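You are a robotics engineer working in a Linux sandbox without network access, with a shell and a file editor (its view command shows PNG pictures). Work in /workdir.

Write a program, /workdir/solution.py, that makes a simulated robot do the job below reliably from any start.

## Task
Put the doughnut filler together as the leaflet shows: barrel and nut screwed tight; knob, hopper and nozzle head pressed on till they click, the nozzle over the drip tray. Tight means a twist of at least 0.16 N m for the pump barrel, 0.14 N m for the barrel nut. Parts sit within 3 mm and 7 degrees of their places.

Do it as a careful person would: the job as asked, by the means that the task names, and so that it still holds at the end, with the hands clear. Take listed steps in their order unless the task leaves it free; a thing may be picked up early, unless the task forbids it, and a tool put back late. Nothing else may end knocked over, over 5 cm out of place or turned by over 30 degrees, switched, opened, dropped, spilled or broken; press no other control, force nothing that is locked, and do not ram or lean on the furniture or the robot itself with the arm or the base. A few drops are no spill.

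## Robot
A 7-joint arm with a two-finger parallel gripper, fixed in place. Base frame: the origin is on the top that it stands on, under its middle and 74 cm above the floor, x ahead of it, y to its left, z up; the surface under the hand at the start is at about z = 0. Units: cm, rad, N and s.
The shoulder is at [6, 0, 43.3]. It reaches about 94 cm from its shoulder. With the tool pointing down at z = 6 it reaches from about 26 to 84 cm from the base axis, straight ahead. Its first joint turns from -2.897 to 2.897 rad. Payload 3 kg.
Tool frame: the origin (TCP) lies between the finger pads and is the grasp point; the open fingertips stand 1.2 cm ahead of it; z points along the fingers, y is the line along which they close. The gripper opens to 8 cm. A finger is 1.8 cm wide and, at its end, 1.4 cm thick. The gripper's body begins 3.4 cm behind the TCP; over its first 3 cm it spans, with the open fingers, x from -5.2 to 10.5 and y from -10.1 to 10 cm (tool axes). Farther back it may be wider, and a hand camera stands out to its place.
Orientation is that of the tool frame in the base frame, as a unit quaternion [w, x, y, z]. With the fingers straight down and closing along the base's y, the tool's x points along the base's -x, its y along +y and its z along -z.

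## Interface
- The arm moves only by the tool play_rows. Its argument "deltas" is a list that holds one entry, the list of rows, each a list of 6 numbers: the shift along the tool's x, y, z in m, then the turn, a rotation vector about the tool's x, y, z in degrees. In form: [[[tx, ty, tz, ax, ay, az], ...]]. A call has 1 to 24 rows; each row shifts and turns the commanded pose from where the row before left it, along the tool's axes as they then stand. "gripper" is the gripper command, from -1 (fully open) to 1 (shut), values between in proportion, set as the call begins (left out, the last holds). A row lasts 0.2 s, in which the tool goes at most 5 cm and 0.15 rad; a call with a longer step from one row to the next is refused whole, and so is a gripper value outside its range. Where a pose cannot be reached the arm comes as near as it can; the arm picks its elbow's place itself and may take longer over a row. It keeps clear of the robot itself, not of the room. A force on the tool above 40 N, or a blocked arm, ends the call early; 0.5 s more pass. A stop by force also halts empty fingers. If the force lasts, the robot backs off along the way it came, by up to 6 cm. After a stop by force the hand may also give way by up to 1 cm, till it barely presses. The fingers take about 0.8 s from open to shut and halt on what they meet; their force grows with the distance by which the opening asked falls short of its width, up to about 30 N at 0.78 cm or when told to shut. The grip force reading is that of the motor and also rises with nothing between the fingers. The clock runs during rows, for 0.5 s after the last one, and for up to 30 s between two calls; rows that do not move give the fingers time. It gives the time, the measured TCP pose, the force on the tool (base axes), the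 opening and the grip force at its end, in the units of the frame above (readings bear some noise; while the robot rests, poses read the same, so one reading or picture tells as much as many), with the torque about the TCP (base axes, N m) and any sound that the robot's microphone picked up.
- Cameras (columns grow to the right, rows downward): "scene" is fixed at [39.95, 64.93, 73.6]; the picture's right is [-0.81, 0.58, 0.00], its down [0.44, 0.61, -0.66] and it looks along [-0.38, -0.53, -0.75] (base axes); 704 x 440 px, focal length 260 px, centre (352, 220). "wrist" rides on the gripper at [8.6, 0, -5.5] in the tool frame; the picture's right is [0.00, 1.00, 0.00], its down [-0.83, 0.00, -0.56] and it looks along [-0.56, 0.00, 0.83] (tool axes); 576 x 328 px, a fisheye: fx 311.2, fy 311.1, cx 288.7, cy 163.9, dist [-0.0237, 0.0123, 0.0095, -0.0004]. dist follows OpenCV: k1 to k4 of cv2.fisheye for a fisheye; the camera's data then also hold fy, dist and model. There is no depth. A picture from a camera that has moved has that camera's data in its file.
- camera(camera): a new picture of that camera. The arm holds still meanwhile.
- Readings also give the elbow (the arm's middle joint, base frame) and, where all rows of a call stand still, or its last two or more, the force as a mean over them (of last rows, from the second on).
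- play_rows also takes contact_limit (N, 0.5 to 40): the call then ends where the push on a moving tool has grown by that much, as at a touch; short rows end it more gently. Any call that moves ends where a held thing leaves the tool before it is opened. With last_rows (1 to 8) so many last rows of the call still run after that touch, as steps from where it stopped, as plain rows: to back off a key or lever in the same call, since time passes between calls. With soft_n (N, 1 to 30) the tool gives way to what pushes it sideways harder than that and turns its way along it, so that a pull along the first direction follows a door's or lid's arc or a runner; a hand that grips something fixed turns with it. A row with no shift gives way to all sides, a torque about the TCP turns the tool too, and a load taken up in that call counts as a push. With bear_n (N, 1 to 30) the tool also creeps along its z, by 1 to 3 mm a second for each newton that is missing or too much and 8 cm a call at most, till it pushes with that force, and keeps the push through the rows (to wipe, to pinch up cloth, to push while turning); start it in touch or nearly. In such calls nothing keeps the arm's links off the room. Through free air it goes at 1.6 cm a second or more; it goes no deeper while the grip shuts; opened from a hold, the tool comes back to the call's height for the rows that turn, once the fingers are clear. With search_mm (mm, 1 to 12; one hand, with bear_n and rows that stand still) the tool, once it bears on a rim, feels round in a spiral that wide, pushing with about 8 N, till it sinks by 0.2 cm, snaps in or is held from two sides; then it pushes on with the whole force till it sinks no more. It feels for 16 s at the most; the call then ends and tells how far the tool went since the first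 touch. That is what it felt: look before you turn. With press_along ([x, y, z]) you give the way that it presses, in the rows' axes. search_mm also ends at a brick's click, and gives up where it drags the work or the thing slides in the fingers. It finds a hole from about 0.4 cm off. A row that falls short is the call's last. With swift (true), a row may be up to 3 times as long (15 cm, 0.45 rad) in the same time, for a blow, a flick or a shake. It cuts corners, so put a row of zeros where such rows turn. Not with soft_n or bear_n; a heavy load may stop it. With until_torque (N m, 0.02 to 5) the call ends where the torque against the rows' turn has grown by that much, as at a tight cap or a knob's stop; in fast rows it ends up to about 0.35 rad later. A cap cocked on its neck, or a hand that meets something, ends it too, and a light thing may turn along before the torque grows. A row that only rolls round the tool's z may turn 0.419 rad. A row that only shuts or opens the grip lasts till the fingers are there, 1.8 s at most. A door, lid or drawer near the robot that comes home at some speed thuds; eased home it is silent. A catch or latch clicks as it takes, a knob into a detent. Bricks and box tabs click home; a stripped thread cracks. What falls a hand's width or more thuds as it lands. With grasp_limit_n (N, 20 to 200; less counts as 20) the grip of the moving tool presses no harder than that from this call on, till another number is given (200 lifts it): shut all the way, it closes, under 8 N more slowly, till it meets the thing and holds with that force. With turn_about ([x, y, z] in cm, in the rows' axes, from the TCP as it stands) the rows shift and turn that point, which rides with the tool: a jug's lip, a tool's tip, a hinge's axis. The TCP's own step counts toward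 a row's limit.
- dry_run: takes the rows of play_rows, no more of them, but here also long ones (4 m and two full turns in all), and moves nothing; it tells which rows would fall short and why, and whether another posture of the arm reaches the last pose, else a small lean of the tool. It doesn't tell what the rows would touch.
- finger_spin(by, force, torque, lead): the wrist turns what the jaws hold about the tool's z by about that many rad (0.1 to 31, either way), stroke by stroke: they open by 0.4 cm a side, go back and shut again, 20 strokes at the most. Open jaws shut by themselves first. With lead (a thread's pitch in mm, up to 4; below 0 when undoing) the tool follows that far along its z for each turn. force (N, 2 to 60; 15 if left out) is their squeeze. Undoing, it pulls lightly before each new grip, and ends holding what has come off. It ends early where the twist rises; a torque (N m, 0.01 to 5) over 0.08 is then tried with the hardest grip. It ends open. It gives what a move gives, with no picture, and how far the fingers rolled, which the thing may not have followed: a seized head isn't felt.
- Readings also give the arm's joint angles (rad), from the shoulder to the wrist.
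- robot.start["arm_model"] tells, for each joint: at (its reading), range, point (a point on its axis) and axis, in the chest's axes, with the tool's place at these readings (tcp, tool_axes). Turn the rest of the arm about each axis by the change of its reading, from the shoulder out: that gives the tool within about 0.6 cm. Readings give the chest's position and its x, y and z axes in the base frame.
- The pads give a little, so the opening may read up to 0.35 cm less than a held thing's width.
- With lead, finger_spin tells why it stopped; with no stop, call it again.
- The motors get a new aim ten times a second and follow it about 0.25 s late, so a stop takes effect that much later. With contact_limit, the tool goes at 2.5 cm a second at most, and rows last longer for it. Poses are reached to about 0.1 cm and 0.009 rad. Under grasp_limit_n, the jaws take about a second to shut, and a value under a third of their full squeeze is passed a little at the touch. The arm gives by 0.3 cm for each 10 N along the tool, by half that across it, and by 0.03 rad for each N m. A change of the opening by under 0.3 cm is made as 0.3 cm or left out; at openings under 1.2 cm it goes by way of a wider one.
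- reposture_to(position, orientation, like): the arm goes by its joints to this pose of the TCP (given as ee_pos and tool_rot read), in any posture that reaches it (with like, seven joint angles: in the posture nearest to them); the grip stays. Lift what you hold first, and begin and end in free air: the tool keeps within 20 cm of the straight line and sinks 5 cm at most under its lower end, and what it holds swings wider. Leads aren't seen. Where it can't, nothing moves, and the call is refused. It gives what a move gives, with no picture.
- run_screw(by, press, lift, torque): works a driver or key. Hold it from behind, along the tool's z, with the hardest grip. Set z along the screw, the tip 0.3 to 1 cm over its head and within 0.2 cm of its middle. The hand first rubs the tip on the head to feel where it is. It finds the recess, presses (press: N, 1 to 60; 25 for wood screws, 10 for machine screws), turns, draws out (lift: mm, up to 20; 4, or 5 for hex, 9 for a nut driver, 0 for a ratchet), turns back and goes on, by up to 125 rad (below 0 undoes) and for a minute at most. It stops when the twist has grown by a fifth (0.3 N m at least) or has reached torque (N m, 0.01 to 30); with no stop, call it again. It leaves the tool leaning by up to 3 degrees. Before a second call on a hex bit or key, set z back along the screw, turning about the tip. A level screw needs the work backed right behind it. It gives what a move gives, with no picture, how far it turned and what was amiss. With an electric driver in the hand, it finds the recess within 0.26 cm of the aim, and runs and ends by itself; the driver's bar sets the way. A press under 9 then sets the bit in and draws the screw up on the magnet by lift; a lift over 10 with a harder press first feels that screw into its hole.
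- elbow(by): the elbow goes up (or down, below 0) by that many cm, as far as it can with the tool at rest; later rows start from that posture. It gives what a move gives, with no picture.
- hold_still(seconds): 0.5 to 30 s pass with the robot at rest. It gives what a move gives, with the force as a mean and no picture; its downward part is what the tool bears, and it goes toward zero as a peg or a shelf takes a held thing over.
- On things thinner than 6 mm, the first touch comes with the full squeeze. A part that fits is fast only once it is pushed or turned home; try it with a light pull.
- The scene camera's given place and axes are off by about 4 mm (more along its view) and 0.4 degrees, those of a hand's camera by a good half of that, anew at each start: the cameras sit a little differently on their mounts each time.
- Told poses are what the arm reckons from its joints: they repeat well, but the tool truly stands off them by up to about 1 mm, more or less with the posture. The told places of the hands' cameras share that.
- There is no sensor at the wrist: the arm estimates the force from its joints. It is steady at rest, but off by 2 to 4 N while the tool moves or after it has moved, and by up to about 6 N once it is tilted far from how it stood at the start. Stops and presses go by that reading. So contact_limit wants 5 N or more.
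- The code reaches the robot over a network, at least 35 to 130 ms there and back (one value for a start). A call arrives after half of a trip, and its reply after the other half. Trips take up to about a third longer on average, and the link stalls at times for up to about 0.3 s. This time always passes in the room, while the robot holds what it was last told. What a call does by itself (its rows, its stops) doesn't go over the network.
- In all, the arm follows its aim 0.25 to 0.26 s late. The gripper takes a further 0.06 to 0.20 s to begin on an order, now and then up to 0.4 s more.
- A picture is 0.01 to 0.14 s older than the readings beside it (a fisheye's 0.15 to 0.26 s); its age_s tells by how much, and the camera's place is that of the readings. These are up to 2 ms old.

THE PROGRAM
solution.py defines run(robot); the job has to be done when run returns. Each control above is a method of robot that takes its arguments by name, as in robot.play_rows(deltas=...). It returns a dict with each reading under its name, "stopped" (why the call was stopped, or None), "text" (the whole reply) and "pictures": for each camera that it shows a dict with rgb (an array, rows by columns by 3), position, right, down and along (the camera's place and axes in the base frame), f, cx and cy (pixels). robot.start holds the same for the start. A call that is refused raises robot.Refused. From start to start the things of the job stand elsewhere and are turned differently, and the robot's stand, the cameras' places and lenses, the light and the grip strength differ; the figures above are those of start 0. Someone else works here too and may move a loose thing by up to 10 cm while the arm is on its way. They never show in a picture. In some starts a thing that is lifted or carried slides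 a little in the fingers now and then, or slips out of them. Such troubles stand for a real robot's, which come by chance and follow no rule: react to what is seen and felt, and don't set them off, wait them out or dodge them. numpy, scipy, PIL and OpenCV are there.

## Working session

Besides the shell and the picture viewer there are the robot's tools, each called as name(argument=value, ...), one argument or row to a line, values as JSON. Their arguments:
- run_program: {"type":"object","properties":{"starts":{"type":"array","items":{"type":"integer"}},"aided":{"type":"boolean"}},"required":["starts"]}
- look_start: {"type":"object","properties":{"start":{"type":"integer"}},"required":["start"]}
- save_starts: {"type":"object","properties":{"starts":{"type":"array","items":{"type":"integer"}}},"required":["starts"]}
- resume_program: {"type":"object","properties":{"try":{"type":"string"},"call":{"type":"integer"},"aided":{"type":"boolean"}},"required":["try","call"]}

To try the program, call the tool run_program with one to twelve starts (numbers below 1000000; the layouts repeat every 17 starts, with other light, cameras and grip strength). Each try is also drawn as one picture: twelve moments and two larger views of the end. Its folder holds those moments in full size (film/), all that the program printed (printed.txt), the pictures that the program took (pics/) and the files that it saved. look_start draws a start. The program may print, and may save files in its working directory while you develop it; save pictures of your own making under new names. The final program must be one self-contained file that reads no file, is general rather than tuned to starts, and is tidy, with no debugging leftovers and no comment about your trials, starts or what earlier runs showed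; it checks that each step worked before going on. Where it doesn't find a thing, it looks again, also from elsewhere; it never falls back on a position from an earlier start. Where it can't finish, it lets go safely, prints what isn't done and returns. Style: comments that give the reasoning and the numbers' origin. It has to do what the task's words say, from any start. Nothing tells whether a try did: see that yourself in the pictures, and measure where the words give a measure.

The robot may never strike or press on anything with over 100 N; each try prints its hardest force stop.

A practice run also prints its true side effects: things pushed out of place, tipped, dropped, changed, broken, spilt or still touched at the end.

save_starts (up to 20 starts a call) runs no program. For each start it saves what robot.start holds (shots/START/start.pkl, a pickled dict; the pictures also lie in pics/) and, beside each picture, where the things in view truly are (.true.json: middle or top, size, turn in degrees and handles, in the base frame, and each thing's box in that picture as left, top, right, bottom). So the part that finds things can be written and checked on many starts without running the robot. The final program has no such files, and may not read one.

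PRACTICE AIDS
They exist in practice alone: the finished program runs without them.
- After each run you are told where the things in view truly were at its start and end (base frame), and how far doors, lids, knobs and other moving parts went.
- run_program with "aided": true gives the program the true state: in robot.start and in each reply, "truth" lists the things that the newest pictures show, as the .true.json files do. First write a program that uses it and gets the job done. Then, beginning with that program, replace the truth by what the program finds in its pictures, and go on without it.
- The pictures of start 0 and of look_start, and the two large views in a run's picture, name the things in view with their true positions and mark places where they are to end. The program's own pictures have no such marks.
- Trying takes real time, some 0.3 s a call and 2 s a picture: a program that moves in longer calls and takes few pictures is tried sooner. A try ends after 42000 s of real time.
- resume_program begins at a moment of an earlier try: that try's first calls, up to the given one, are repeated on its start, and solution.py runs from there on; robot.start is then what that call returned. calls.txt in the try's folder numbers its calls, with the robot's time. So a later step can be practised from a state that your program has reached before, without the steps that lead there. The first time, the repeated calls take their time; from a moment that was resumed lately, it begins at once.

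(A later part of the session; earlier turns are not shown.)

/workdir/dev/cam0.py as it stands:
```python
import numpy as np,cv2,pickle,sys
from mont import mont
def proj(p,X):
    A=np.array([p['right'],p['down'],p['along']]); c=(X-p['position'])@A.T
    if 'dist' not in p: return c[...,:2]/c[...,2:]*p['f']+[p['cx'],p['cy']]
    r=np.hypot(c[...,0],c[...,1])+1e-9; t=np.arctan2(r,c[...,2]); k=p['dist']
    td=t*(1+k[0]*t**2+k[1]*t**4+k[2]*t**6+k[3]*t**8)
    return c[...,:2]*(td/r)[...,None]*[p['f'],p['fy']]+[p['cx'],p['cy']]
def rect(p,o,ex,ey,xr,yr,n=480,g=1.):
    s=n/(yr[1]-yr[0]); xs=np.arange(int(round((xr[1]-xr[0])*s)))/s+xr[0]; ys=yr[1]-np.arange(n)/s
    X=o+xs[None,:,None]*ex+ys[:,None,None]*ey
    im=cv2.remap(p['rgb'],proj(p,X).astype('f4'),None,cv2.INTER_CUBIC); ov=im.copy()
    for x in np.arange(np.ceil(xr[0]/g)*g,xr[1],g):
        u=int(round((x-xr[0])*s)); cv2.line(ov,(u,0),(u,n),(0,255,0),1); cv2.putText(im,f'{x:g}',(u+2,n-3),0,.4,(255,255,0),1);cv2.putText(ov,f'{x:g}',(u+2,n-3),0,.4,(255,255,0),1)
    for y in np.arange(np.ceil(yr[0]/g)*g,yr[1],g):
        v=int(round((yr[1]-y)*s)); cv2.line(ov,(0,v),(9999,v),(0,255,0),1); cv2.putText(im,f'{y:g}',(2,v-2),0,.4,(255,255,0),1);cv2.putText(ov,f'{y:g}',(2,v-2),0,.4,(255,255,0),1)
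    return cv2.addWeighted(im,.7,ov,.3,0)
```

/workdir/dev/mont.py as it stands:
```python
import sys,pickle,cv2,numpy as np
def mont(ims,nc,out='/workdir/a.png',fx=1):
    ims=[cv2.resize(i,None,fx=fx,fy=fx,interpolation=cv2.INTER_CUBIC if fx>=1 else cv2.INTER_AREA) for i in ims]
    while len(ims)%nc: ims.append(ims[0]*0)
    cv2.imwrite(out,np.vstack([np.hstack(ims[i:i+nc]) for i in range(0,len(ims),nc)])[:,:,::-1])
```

run_program(
  starts=[0,1,2,3,4,5,6,7,8],
)

```text
start 0: the program ran to its end; ended at 44 s after 49 calls; force stops 0; side effects: none; picture: runs/008_start0/film.png
truly, at the start (base frame, cm): filler base middle [29.6, 12.7, 3.7], turned -89.0 degrees; valve middle [44.1, 26.5, 1.8], turned -100.0 degrees; seal ring middle [35.6, 40.0, 1.0], turned 20.0 degrees; valve middle [43.8, 0.7, 1.8], turned 179.0 degrees; seal ring middle [19.8, 51.6, 1.0], turned -80.0 degrees; hopper lid middle [33.6, -19.9, 2.2], turned -157.0 degrees; spring middle [16.1, -27.4, 2.6], turned 137.0 degrees; piston middle [23.7, -26.2, 5.0], turned 27.0 degrees; dose ring middle [16.4, 9.0, 0.6], turned -38.0 degrees; hopper middle [34.2, 56.0, 6.0], turned -93.0 degrees; nozzle head middle [43.1, 14.7, 2.3], turned 166.0 degrees; pump barrel middle [46.7, -9.8, 2.4], turned -22.0 degrees; barrel nut middle [32.3, -37.9, 0.8], turned -85.0 degrees; pump knob middle [50.6, 17.0, 1.5], turned -158.0 degrees; leaflet middle [61.4, -14.0, 13.3], turned -90.0 degrees; drying mat middle [34.5, -19.0, 0.3], turned -90.0 degrees
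truly, at the end (base frame, cm): filler base middle [29.6, 12.7, 3.7], turned -89.0 degrees; valve middle [44.1, 26.5, 1.8], turned -100.0 degrees; seal ring middle [35.6, 40.0, 1.0], turned 20.0 degrees; valve middle [43.8, 0.7, 1.8], turned 179.0 degrees; seal ring middle [19.8, 51.6, 1.0], turned -80.0 degrees; hopper lid middle [33.6, -19.9, 2.2], turned -157.0 degrees; spring middle [16.1, -27.4, 2.6], turned 137.0 degrees; piston middle [23.7, -26.2, 5.0], turned 27.0 degrees; dose ring middle [16.4, 9.0, 0.6], turned -38.0 degrees; hopper middle [34.2, 56.0, 6.0], turned -93.0 degrees; nozzle head middle [43.1, 14.7, 2.3], turned 166.0 degrees; pump barrel middle [46.7, -9.8, 2.4], turned -22.0 degrees; barrel nut middle [32.3, -37.9, 0.8], turned -85.0 degrees; pump knob middle [50.6, 17.0, 1.5], turned -158.0 degrees; leaflet middle [61.4, -14.0, 13.3], turned -90.0 degrees; drying mat middle [34.5, -19.0, 0.3], turned -90.0 degrees
REF it found no way there; nothing moved [8.79615941e-10]

start 1: the program ran to its end; ended at 42 s after 47 calls; force stops 0; side effects: none; picture: runs/008_start1/film.png
truly, at the start (base frame, cm): filler base middle [37.2, 9.3, 3.7], turned -42.0 degrees; valve middle [37.8, -9.3, 1.8], turned -63.0 degrees; seal ring middle [11.0, 47.9, 1.0], turned -73.0 degrees; valve middle [68.2, -14.4, 2.3], turned -46.0 degrees; seal ring middle [3.4, 34.6, 1.0], turned -42.0 degrees; hopper lid middle [63.7, -22.6, 2.2], turned -116.0 degrees; spring middle [49.4, 17.8, 2.6], turned -30.0 degrees; piston middle [60.2, -6.7, 5.0], turned -25.0 degrees; dose ring middle [45.9, -7.3, 1.1], turned 141.0 degrees; hopper middle [22.2, 40.9, 6.0], turned 137.0 degrees; nozzle head middle [32.8, 38.9, 2.8], turned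 133.0 degrees; pump barrel middle [40.5, -34.5, 2.0], turned -39.0 degrees; barrel nut middle [49.2, -17.7, 1.2], turned 120.0 degrees; pump knob middle [20.5, 1.5, 1.5], turned -142.0 degrees; drying mat middle [15.7, 36.3, 0.3], turned -42.0 degrees
truly, at the end (base frame, cm): filler base middle [37.2, 9.3, 3.7], turned -42.0 degrees; valve middle [37.8, -9.3, 1.8], turned -63.0 degrees; seal ring middle [11.0, 47.9, 1.0], turned -73.0 degrees; valve middle [68.2, -14.4, 2.3], turned -46.0 degrees; seal ring middle [3.4, 34.6, 1.0], turned -42.0 degrees; hopper lid middle [63.7, -22.6, 2.2], turned -116.0 degrees; spring middle [49.4, 17.8, 2.6], turned -30.0 degrees; piston middle [60.2, -6.7, 5.0], turned -25.0 degrees; dose ring middle [45.9, -7.3, 1.1], turned 141.0 degrees; hopper middle [22.2, 40.9, 6.0], turned 137.0 degrees; nozzle head middle [32.8, 38.9, 2.8], turned 133.0 degrees; pump barrel middle [40.5, -34.5, 2.0], turned -39.0 degrees; barrel nut middle [49.2, -17.7, 1.2], turned 120.0 degrees; pump knob middle [20.5, 1.5, 1.5], turned -142.0 degrees; drying mat middle [60.6, -9.4, 0.3], turned -45.0 degrees; leaflet middle [76.3, 10.2, 13.3], turned -45.0 degrees
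REF it found no way there; nothing moved [7.66410057e-10]
REF it found no way there; nothing moved [5.33617997e-10]

start 2: the program ran to its end; ended at 40 s after 47 calls; force stops 0; side effects: none; picture: runs/008_start2/film.png
truly, at the start (base frame, cm): filler base middle [37.0, 2.6, 3.7], turned -38.0 degrees; valve middle [43.4, 28.6, 1.8], turned -175.0 degrees; seal ring middle [24.1, 21.0, 1.0], turned 142.0 degrees; valve middle [43.0, -24.1, 2.3], turned 74.0 degrees; seal ring middle [30.3, 25.2, 1.0], turned -141.0 degrees; hopper lid middle [65.6, -30.4, 2.2], turned 74.0 degrees; spring middle [22.9, -11.4, 2.6], turned -10.0 degrees; piston middle [32.6, -17.2, 4.5], turned -104.0 degrees; dose ring middle [58.6, -21.4, 1.1], turned -83.0 degrees; hopper middle [21.9, 35.3, 6.0], turned 56.0 degrees; nozzle head middle [-5.8, 29.8, 2.3], turned -161.0 degrees; pump barrel middle [44.1, 15.3, 2.0], turned -58.0 degrees; barrel nut middle [54.1, -11.5, 1.3], turned -16.0 degrees; pump knob middle [11.3, 29.7, 2.0], turned 66.0 degrees; leaflet middle [73.5, 3.7, 13.3], turned -44.0 degrees; drying mat middle [58.2, -20.9, 0.3], turned -30.0 degrees
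truly, at the end (base frame, cm): filler base middle [37.0, 2.6, 3.7], turned -38.0 degrees; valve middle [43.4, 28.6, 1.8], turned -175.0 degrees; seal ring middle [24.1, 21.0, 1.0], turned 142.0 degrees; valve middle [43.0, -24.1, 2.3], turned 74.0 degrees; seal ring middle [30.3, 25.2, 1.0], turned -141.0 degrees; hopper lid middle [65.6, -30.4, 2.2], turned 74.0 degrees; spring middle [22.9, -11.4, 2.6], turned -10.0 degrees; piston middle [32.6, -17.2, 4.5], turned -104.0 degrees; dose ring middle [58.6, -21.4, 1.1], turned -83.0 degrees; hopper middle [21.9, 35.3, 6.0], turned 56.0 degrees; nozzle head middle [-5.8, 29.8, 2.3], turned -161.0 degrees; pump barrel middle [44.1, 15.3, 2.0], turned -58.0 degrees; barrel nut middle [54.1, -11.5, 1.3], turned -16.0 degrees; pump knob middle [11.3, 29.7, 2.0], turned 66.0 degrees; leaflet middle [73.5, 3.7, 13.3], turned -44.0 degrees; drying mat middle [58.2, -20.9, 0.3], turned -30.0 degrees
REF it found no way there; nothing moved [2.85283079e-10]

start 3: the program ran to its end; ended at 40 s after 45 calls; force stops 0; side effects: none; picture: runs/008_start3/film.png
truly, at the start (base frame, cm): filler base middle [38.2, 3.6, 3.7], turned -54.0 degrees; valve middle [42.0, 18.7, 1.8], turned -143.0 degrees; seal ring middle [8.4, 38.8, 0.8], turned 121.0 degrees; valve middle [72.2, -25.8, 1.8], turned 176.0 degrees; seal ring middle [39.2, 33.1, 0.5], turned 56.0 degrees; hopper lid middle [76.8, -16.5, 2.2], turned -154.0 degrees; spring middle [47.9, 21.0, 2.6], turned -156.0 degrees; piston middle [29.7, -13.7, 4.5], turned 114.0 degrees; dose ring middle [52.9, -24.0, 1.0], turned -67.0 degrees; hopper middle [50.5, 36.5, 5.5], turned -36.0 degrees; nozzle head middle [21.1, 34.7, 2.8], turned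 -146.0 degrees; pump barrel middle [62.2, -16.5, 2.5], turned 40.0 degrees; barrel nut middle [54.2, -13.0, 1.3], turned -21.0 degrees; pump knob middle [24.1, 46.8, 1.5], turned 36.0 degrees; drying mat middle [62.6, -13.8, 0.3], turned -45.0 degrees
truly, at the end (base frame, cm): filler base middle [38.2, 3.6, 3.7], turned -54.0 degrees; valve middle [42.0, 18.7, 1.8], turned -143.0 degrees; seal ring middle [8.4, 38.8, 0.8], turned 121.0 degrees; valve middle [72.2, -25.8, 1.8], turned 176.0 degrees; seal ring middle [39.2, 33.1, 0.5], turned 56.0 degrees; hopper lid middle [76.8, -16.5, 2.2], turned -154.0 degrees; spring middle [47.9, 21.0, 2.6], turned -156.0 degrees; piston middle [29.7, -13.7, 4.5], turned 114.0 degrees; dose ring middle [52.9, -24.0, 1.0], turned -67.0 degrees; hopper middle [50.5, 36.5, 5.5], turned -36.0 degrees; nozzle head middle [21.1, 34.7, 2.8], turned -146.0 degrees; pump barrel middle [62.2, -16.5, 2.5], turned 40.0 degrees; barrel nut middle [54.2, -13.0, 1.3], turned -21.0 degrees; pump knob middle [24.1, 46.8, 1.5], turned 36.0 degrees; drying mat middle [62.6, -13.8, 0.3], turned -45.0 degrees; leaflet middle [79.4, 6.4, 13.3], turned -46.0 degrees
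REF it found no way there; nothing moved [9.48311494e-10]

start 4: the program ran to its end; ended at 40 s after 47 calls; force stops 0; side effects: none; picture: runs/008_start4/film.png
truly, at the start (base frame, cm): filler base middle [34.0, 9.1, 3.7], turned -41.0 degrees; valve middle [13.7, 51.7, 0.8], turned 46.0 degrees; seal ring middle [9.9, 25.5, 1.0], turned -45.0 degrees; valve middle [58.6, -4.6, 2.3], turned -163.0 degrees; seal ring middle [-2.9, 38.6, 0.5], turned 132.0 degrees; hopper lid middle [73.3, -12.4, 2.2], turned -156.0 degrees; spring middle [50.6, 16.9, 2.6], turned 22.0 degrees; piston middle [64.4, -7.4, 5.0], turned -162.0 degrees; dose ring middle [28.8, -17.7, 0.6], turned 10.0 degrees; hopper middle [25.2, 37.3, 6.0], turned -51.0 degrees; nozzle head middle [40.4, 23.5, 2.3], turned 59.0 degrees; pump barrel middle [54.7, 0.2, 2.5], turned 32.0 degrees; barrel nut middle [34.9, -26.3, 0.8], turned -86.0 degrees; pump knob middle [17.0, 43.3, 2.0], turned -170.0 degrees; drying mat middle [59.0, -10.3, 0.3], turned -45.0 degrees; leaflet middle [74.5, 12.3, 13.3], turned -45.0 degrees
truly, at the end (base frame, cm): filler base middle [34.0, 9.1, 3.7], turned -41.0 degrees; valve middle [13.7, 51.7, 0.8], turned 46.0 degrees; seal ring middle [9.9, 25.5, 1.0], turned -45.0 degrees; valve middle [58.6, -4.6, 2.3], turned -163.0 degrees; seal ring middle [-2.9, 38.6, 0.5], turned 132.0 degrees; hopper lid middle [73.3, -12.4, 2.2], turned -156.0 degrees; spring middle [50.6, 16.9, 2.6], turned 22.0 degrees; piston middle [64.4, -7.4, 5.0], turned -162.0 degrees; dose ring middle [28.8, -17.7, 0.6], turned 10.0 degrees; hopper middle [25.2, 37.3, 6.0], turned -51.0 degrees; nozzle head middle [40.4, 23.5, 2.3], turned 59.0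 degrees; pump barrel middle [54.7, 0.2, 2.5], turned 32.0 degrees; barrel nut middle [34.9, -26.3, 0.8], turned -86.0 degrees; pump knob middle [17.0, 43.3, 2.0], turned -170.0 degrees; drying mat middle [59.0, -10.3, 0.3], turned -45.0 degrees; leaflet middle [74.5, 12.3, 13.3], turned -45.0 degrees
REF it found no way there; nothing moved [7.67094798e-10]
REF it found no way there; nothing moved [8.69441466e-10]

start 5: the program ran to its end; ended at 44 s after 47 calls; force stops 0; side effects: none; picture: runs/008_start5/film.png
truly, at the start (base frame, cm): filler base middle [32.1, 19.5, 3.7], turned -86.0 degrees; valve middle [37.2, 49.1, 2.3], turned -150.0 degrees; seal ring middle [32.0, 39.0, 1.0], turned 60.0 degrees; valve middle [30.3, -18.2, 2.3], turned -47.0 degrees; seal ring middle [52.0, 47.8, 0.5], turned 132.0 degrees; hopper lid middle [41.7, -10.4, 2.2], turned -176.0 degrees; spring middle [22.2, -26.6, 2.6], turned -128.0 degrees; piston middle [28.4, 0.6, 5.0], turned 131.0 degrees; dose ring middle [17.5, 14.2, 0.6], turned 148.0 degrees; hopper middle [37.1, 59.7, 6.0], turned 109.0 degrees; nozzle head middle [51.6, 37.2, 2.3], turned -81.0 degrees; pump barrel middle [26.9, -8.7, 2.5], turned 33.0 degrees; barrel nut middle [44.3, -20.9, 1.3], turned -126.0 degrees; pump knob middle [48.8, 29.2, 1.5], turned 128.0 degrees; leaflet middle [60.2, -0.4, 13.3], turned -93.0 degrees; drying mat middle [34.5, -9.0, 0.3], turned -90.0 degrees
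truly, at the end (base frame, cm): filler base middle [32.1, 19.5, 3.7], turned -86.0 degrees; valve middle [37.2, 49.1, 2.3], turned -150.0 degrees; seal ring middle [32.0, 39.0, 1.0], turned 60.0 degrees; valve middle [30.3, -18.2, 2.3], turned -47.0 degrees; seal ring middle [52.0, 47.8, 0.5], turned 132.0 degrees; hopper lid middle [41.7, -10.4, 2.2], turned -176.0 degrees; spring middle [22.2, -26.6, 2.6], turned -128.0 degrees; piston middle [28.4, 0.6, 5.0], turned 131.0 degrees; dose ring middle [17.5, 14.2, 0.6], turned 148.0 degrees; hopper middle [37.1, 59.7, 6.0], turned 109.0 degrees; nozzle head middle [51.6, 37.2, 2.3], turned -81.0 degrees; pump barrel middle [26.9, -8.7, 2.5], turned 33.0 degrees; barrel nut middle [44.3, -20.9, 1.3], turned -126.0 degrees; pump knob middle [48.8, 29.2, 1.5], turned 128.0 degrees; leaflet middle [60.2, -0.4, 13.3], turned -93.0 degrees; drying mat middle [34.5, -9.0, 0.3], turned -90.0 degrees
REF it found no way there; nothing moved [3.81151219e-09]

start 6: the program ran to its end; ended at 41 s after 45 calls; force stops 0; side effects: none; picture: runs/008_start6/film.png
truly, at the start (base frame, cm): filler base middle [43.8, -3.5, 3.7], turned 140.0 degrees; valve middle [47.8, 14.5, 1.8], turned -116.0 degrees; seal ring middle [17.0, 11.3, 1.0], turned -45.0 degrees; valve middle [71.5, -9.7, 0.8], turned -51.0 degrees; seal ring middle [6.3, 28.4, 0.5], turned -62.0 degrees; hopper lid middle [79.7, -29.7, 2.2], turned 101.0 degrees; spring middle [56.6, -49.0, 2.6], turned -159.0 degrees; piston middle [38.4, -16.3, 4.5], turned -35.0 degrees; dose ring middle [65.7, -34.6, 1.1], turned 149.0 degrees; hopper middle [35.0, 32.4, 3.8], turned -82.0 degrees; nozzle head middle [32.3, 16.8, 2.8],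 turned -55.0 degrees; pump barrel middle [64.4, -9.7, 2.0], turned 123.0 degrees; barrel nut middle [41.9, -25.1, 0.8], turned -81.0 degrees; pump knob middle [33.0, -11.9, 1.5], turned -40.0 degrees
truly, at the end (base frame, cm): filler base middle [43.8, -3.5, 3.7], turned 140.0 degrees; valve middle [47.8, 14.5, 1.8], turned -116.0 degrees; seal ring middle [17.0, 11.3, 1.0], turned -45.0 degrees; valve middle [71.5, -9.7, 0.8], turned -51.0 degrees; seal ring middle [6.3, 28.4, 0.5], turned -62.0 degrees; hopper lid middle [79.7, -29.7, 2.2], turned 101.0 degrees; spring middle [56.6, -49.0, 2.6], turned -159.0 degrees; piston middle [38.4, -16.3, 4.5], turned -35.0 degrees; dose ring middle [65.7, -34.6, 1.1], turned 149.0 degrees; hopper middle [35.0, 32.4, 3.8], turned -82.0 degrees; nozzle head middle [32.3, 16.8, 2.8], turned -55.0 degrees; pump barrel middle [64.4, -9.7, 2.0], turned 123.0 degrees; barrel nut middle [41.9, -25.1, 0.8], turned -81.0 degrees; pump knob middle [33.0, -11.9, 1.5], turned -40.0 degrees; drying mat middle [23.7, 18.0, 0.3], turned -45.0 degrees
REF it found no way there; nothing moved [1.61380422e-10]

start 7: the program ran to its end; ended at 38 s after 43 calls; force stops 0; side effects: none; picture: runs/008_start7/film.png
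truly, at the start (base frame, cm): filler base middle [46.7, -1.4, 3.7], turned -45.0 degrees; valve middle [23.3, 43.0, 1.8], turned -143.0 degrees; seal ring middle [52.8, 13.2, 0.5], turned -85.0 degrees; valve middle [66.0, -32.5, 2.3], turned 9.0 degrees; seal ring middle [7.6, 30.7, 0.5], turned -137.0 degrees; hopper lid middle [76.5, -27.7, 2.2], turned 131.0 degrees; spring middle [60.6, 7.6, 2.6], turned -89.0 degrees; piston middle [55.2, -39.9, 4.5], turned -61.0 degrees; dose ring middle [37.6, -9.9, 0.6], turned -21.0 degrees; hopper middle [33.2, 23.0, 6.0], turned -27.0 degrees; nozzle head middle [57.2, 26.9, 2.3], turned -136.0 degrees; pump barrel middle [64.2, -9.6, 2.5], turned -122.0 degrees; barrel nut middle [66.0, -22.2, 1.3], turned -86.0 degrees; pump knob middle [38.8, 33.1, 1.5], turned 89.0 degrees; drying mat middle [26.2, 19.4, 0.3], turned -48.0 degrees
truly, at the end (base frame, cm): filler base middle [46.7, -1.4, 3.7], turned -45.0 degrees; valve middle [23.3, 43.0, 1.8], turned -143.0 degrees; seal ring middle [52.8, 13.2, 0.5], turned -85.0 degrees; valve middle [66.0, -32.5, 2.3], turned 9.0 degrees; seal ring middle [7.6, 30.7, 0.5], turned -137.0 degrees; hopper lid middle [76.5, -27.7, 2.2], turned 131.0 degrees; spring middle [60.6, 7.6, 2.6], turned -89.0 degrees; piston middle [55.2, -39.9, 4.5], turned -61.0 degrees; dose ring middle [37.6, -9.9, 0.6], turned -21.0 degrees; hopper middle [33.2, 23.0, 6.0], turned -27.0 degrees; nozzle head middle [57.2, 26.9, 2.3], turned -136.0 degrees; pump barrel middle [64.2, -9.6, 2.5], turned -122.0 degrees; barrel nut middle [66.0, -22.2, 1.3], turned -86.0 degrees; pump knob middle [38.8, 33.1, 1.5], turned 89.0 degrees; drying mat middle [26.2, 19.4, 0.3], turned -48.0 degrees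; drying mat middle [64.5, -23.1, 0.3], turned -45.0 degrees
REF it found no way there; nothing moved [1.54298964e-09]

start 8: the program ran to its end; ended at 41 s after 47 calls; force stops 0; side effects: none; picture: runs/008_start8/film.png
truly, at the start (base frame, cm): filler base middle [33.2, 7.5, 3.7], turned -47.0 degrees; valve middle [41.9, 25.4, 1.8], turned 17.0 degrees; seal ring middle [7.1, 25.4, 1.0], turned -39.0 degrees; valve middle [54.5, -22.9, 2.3], turned -65.0 degrees; seal ring middle [-2.9, 39.5, 0.5], turned 115.0 degrees; hopper lid middle [56.8, -5.7, 2.2], turned 30.0 degrees; spring middle [39.4, 30.3, 2.6], turned -170.0 degrees; piston middle [44.8, 21.7, 4.5], turned -16.0 degrees; dose ring middle [29.2, -16.2, 0.6], turned 125.0 degrees; hopper middle [12.8, 47.6, 6.0], turned -177.0 degrees; nozzle head middle [25.6, 38.6, 3.0], turned -16.0 degrees; pump barrel middle [50.7, 14.2, 2.0], turned 32.0 degrees; barrel nut middle [59.3, -19.4, 1.3], turned 125.0 degrees; pump knob middle [22.7, -4.2, 1.5], turned -162.0 degrees; drying mat middle [13.1, 32.7, 0.3], turned -39.0 degrees
truly, at the end (base frame, cm): filler base middle [33.2, 7.5, 3.7], turned -47.0 degrees; valve middle [41.9, 25.4, 1.8], turned 17.0 degrees; seal ring middle [7.1, 25.4, 1.0], turned -39.0 degrees; valve middle [54.5, -22.9, 2.3], turned -65.0 degrees; seal ring middle [-2.9, 39.5, 0.5], turned 115.0 degrees; hopper lid middle [56.8, -5.7, 2.2], turned 30.0 degrees; spring middle [39.4, 30.3, 2.6], turned -170.0 degrees; piston middle [44.8, 21.7, 4.5], turned -16.0 degrees; dose ring middle [29.2, -16.2, 0.6], turned 125.0 degrees; hopper middle [12.8, 47.6, 6.0], turned -177.0 degrees; nozzle head middle [25.6, 38.6, 3.0], turned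 -16.0 degrees; pump barrel middle [50.7, 14.2, 2.0], turned 32.0 degrees; barrel nut middle [59.3, -19.4, 1.3], turned 125.0 degrees; pump knob middle [22.7, -4.2, 1.5], turned -162.0 degrees; drying mat middle [58.6, -9.5, 0.3], turned -48.0 degrees; leaflet middle [74.5, 12.3, 13.3], turned -45.0 degrees
REF it found no way there; nothing moved [1.43502567e-09]
REF it found no way there; nothing moved [1.88654724e-09]
```

```bash
cd /workdir; cat runs/008_start{0,1}/log.txt
```

```text
[-0.07  0.03  0.01] [-0.004  0.004 -0.002]
[ 0.01 -0.04  0.04] [ 0.002 -0.004  0.008]
[ 0.07  0.04 -0.1 ] [-0.004  0.006 -0.002]
[ 0.01 -0.04  0.02] [ 0.002 -0.004  0.   ]
[-0.02  0.07 -0.01] [ 0.004   0.0004 -0.0023]
[-0.04 -0.06  0.07] [-0.0026  0.0058 -0.0003]
[ 0.01  0.05 -0.07] [ 0.0042 -0.0016 -0.0023]
[0.03 0.06 0.03] [ 0.0042 -0.0016 -0.0003]
[-0.11 -0.08  0.02] [-0.002  0.    -0.006]
[ 0.02 -0.05  0.  ] [-0.002  0.002  0.004]
[ 0.07 -0.    0.01] [ 0.006  0.006 -0.004]
[-0.03  0.06  0.02] [-0.004 -0.002 -0.004]
[ 0.02 -0.05  0.01] [ 0.0046 -0.0056  0.0036]
[ 0.   -0.06  0.  ] [-0.004  -0.0004  0.0056]
[-0.03  0.09 -0.01] [ 0.0034  0.0064 -0.0023]
[ 0.05  0.01 -0.01] [-0.004  -0.0004 -0.0023]
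```

```bash
cd /workdir
python3 -c "
import sys;sys.path.insert(0,'dev')
from mont import *
P=pickle.load(open(f'runs/008_start2/pics.pkl','rb'))
I=[p['rgb'] for p in P[:-1]]
print(len(I))
mont(I[2:8]+I[10:16],3)
"
```

```text
18
```

View /workdir/a.png

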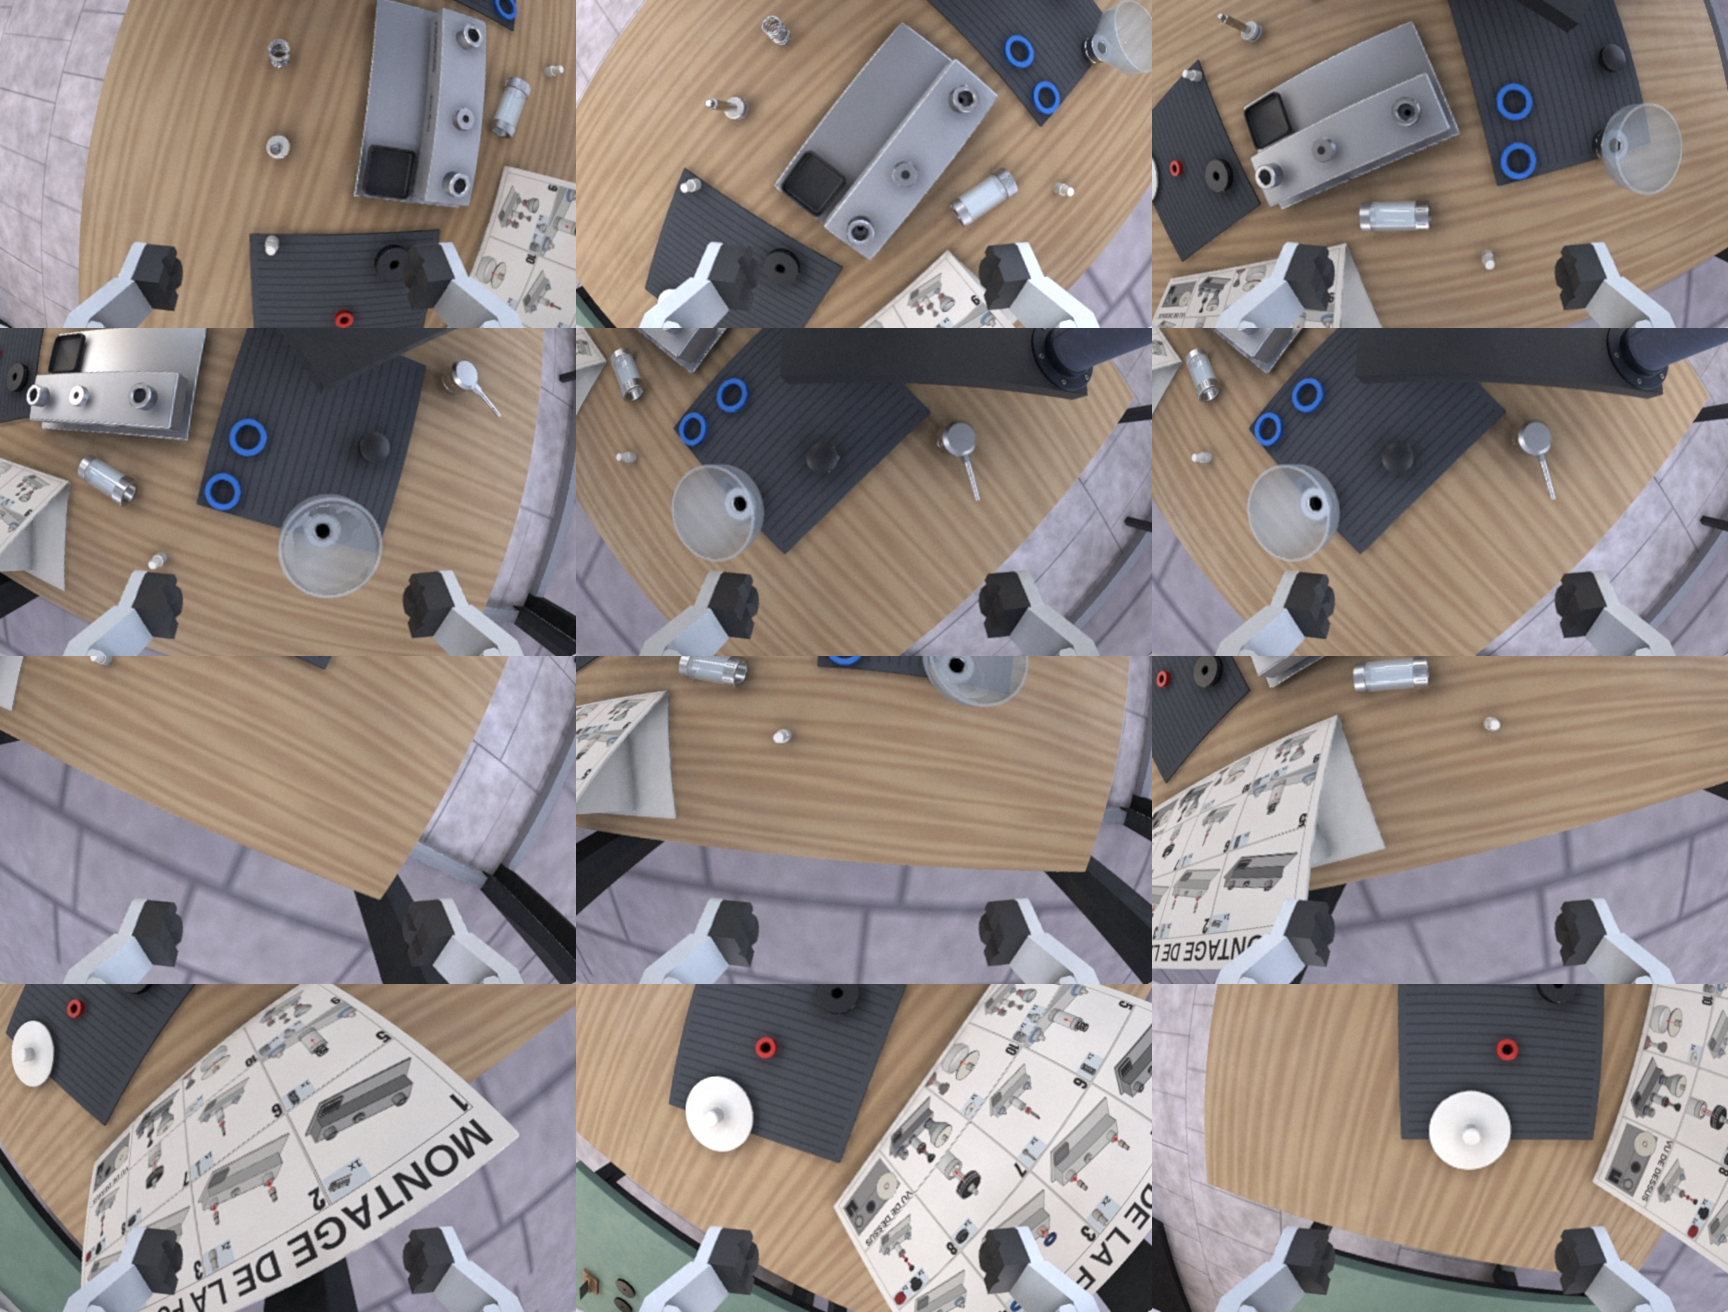

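```bash
cd /workdir; cat > /tmp/a.py <<'E'
import sys;sys.path.insert(0,'dev')
from cam0 import *
P=pickle.load(open(f'runs/004_start1/pics.pkl','rb'))
y=np.radians(-42); ex=np.array([np.cos(y),np.sin(y),0]); ey=np.array([-ex[1],ex[0],0]); ez=np.array([0,0,1.]); c=np.array([37.2,9.3,0])
a=np.hstack([rect(P[13],c+ez*z,ex,ey,(-15,15),(-9,9),n=450) for z in (1,5.4)])
b=np.hstack([rect(P[12],c+ez*z,ex,ey,(-15,15),(-9,9),n=450) for z in (1,5.4)])
P=pickle.load(open(f'runs/008_start2/pics.pkl','rb'))
y=np.radians(-44); ex=np.array([np.cos(y),np.sin(y),0]); ey=np.array([-ex[1],ex[0],0]); c=np.array([73.5,3.7,0])
d=np.hstack([rect(p,c-ex*21,ey,ez,(-15,15),(-2,28),n=450,g=2) for p in (P[-1],P[12])]+[rect(P[-1],c-ex*19,ey,ez,(-15,15),(-2,28),n=450,g=2),rect(P[12],c-ex*19,ey,ez,(-15,15),(-2,28),n=450,g=2)])
cv2.imwrite('a.png',np.vstack([a,b,d])[:,:,::-1])
E
python3 /tmp/a.py
```

```text
Traceback (most recent call last):
  File "/tmp/a.py", line 10, in <module>
    cv2.imwrite('a.png',np.vstack([a,b,d])[:,:,::-1])
                        ~~~~~~~~~^^^^^^^^^
ValueError: all the input array dimensions except for the concatenation axis must match exactly, but along dimension 1, the array at index 0 has size 1500 and the array at index 2 has size 1800
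```

View /workdir/a.png

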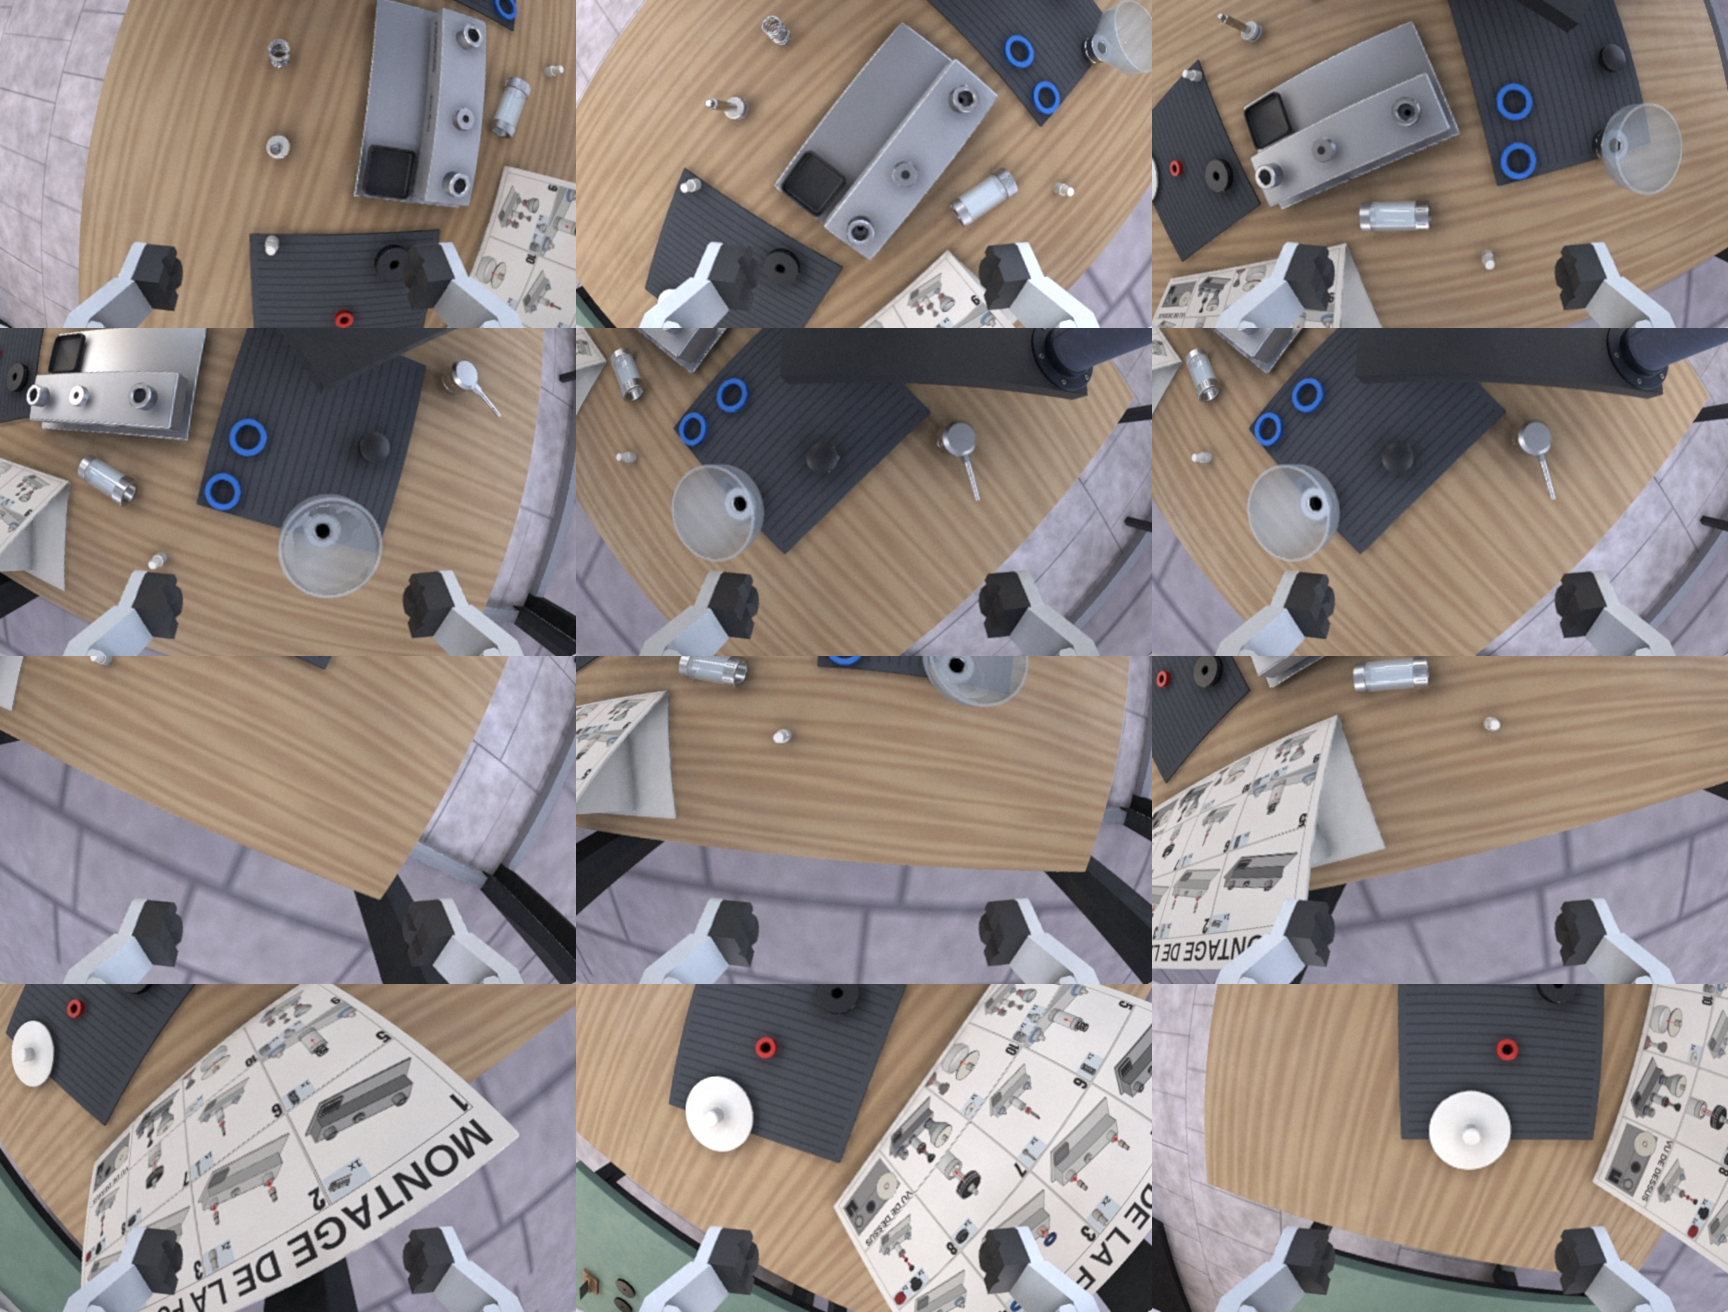

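```bash
cd /workdir; rm a.png; sed -i 's/n=450,g=2/n=375,g=2/g' /tmp/a.py; python3 /tmp/a.py
```

```text
(no output)
```

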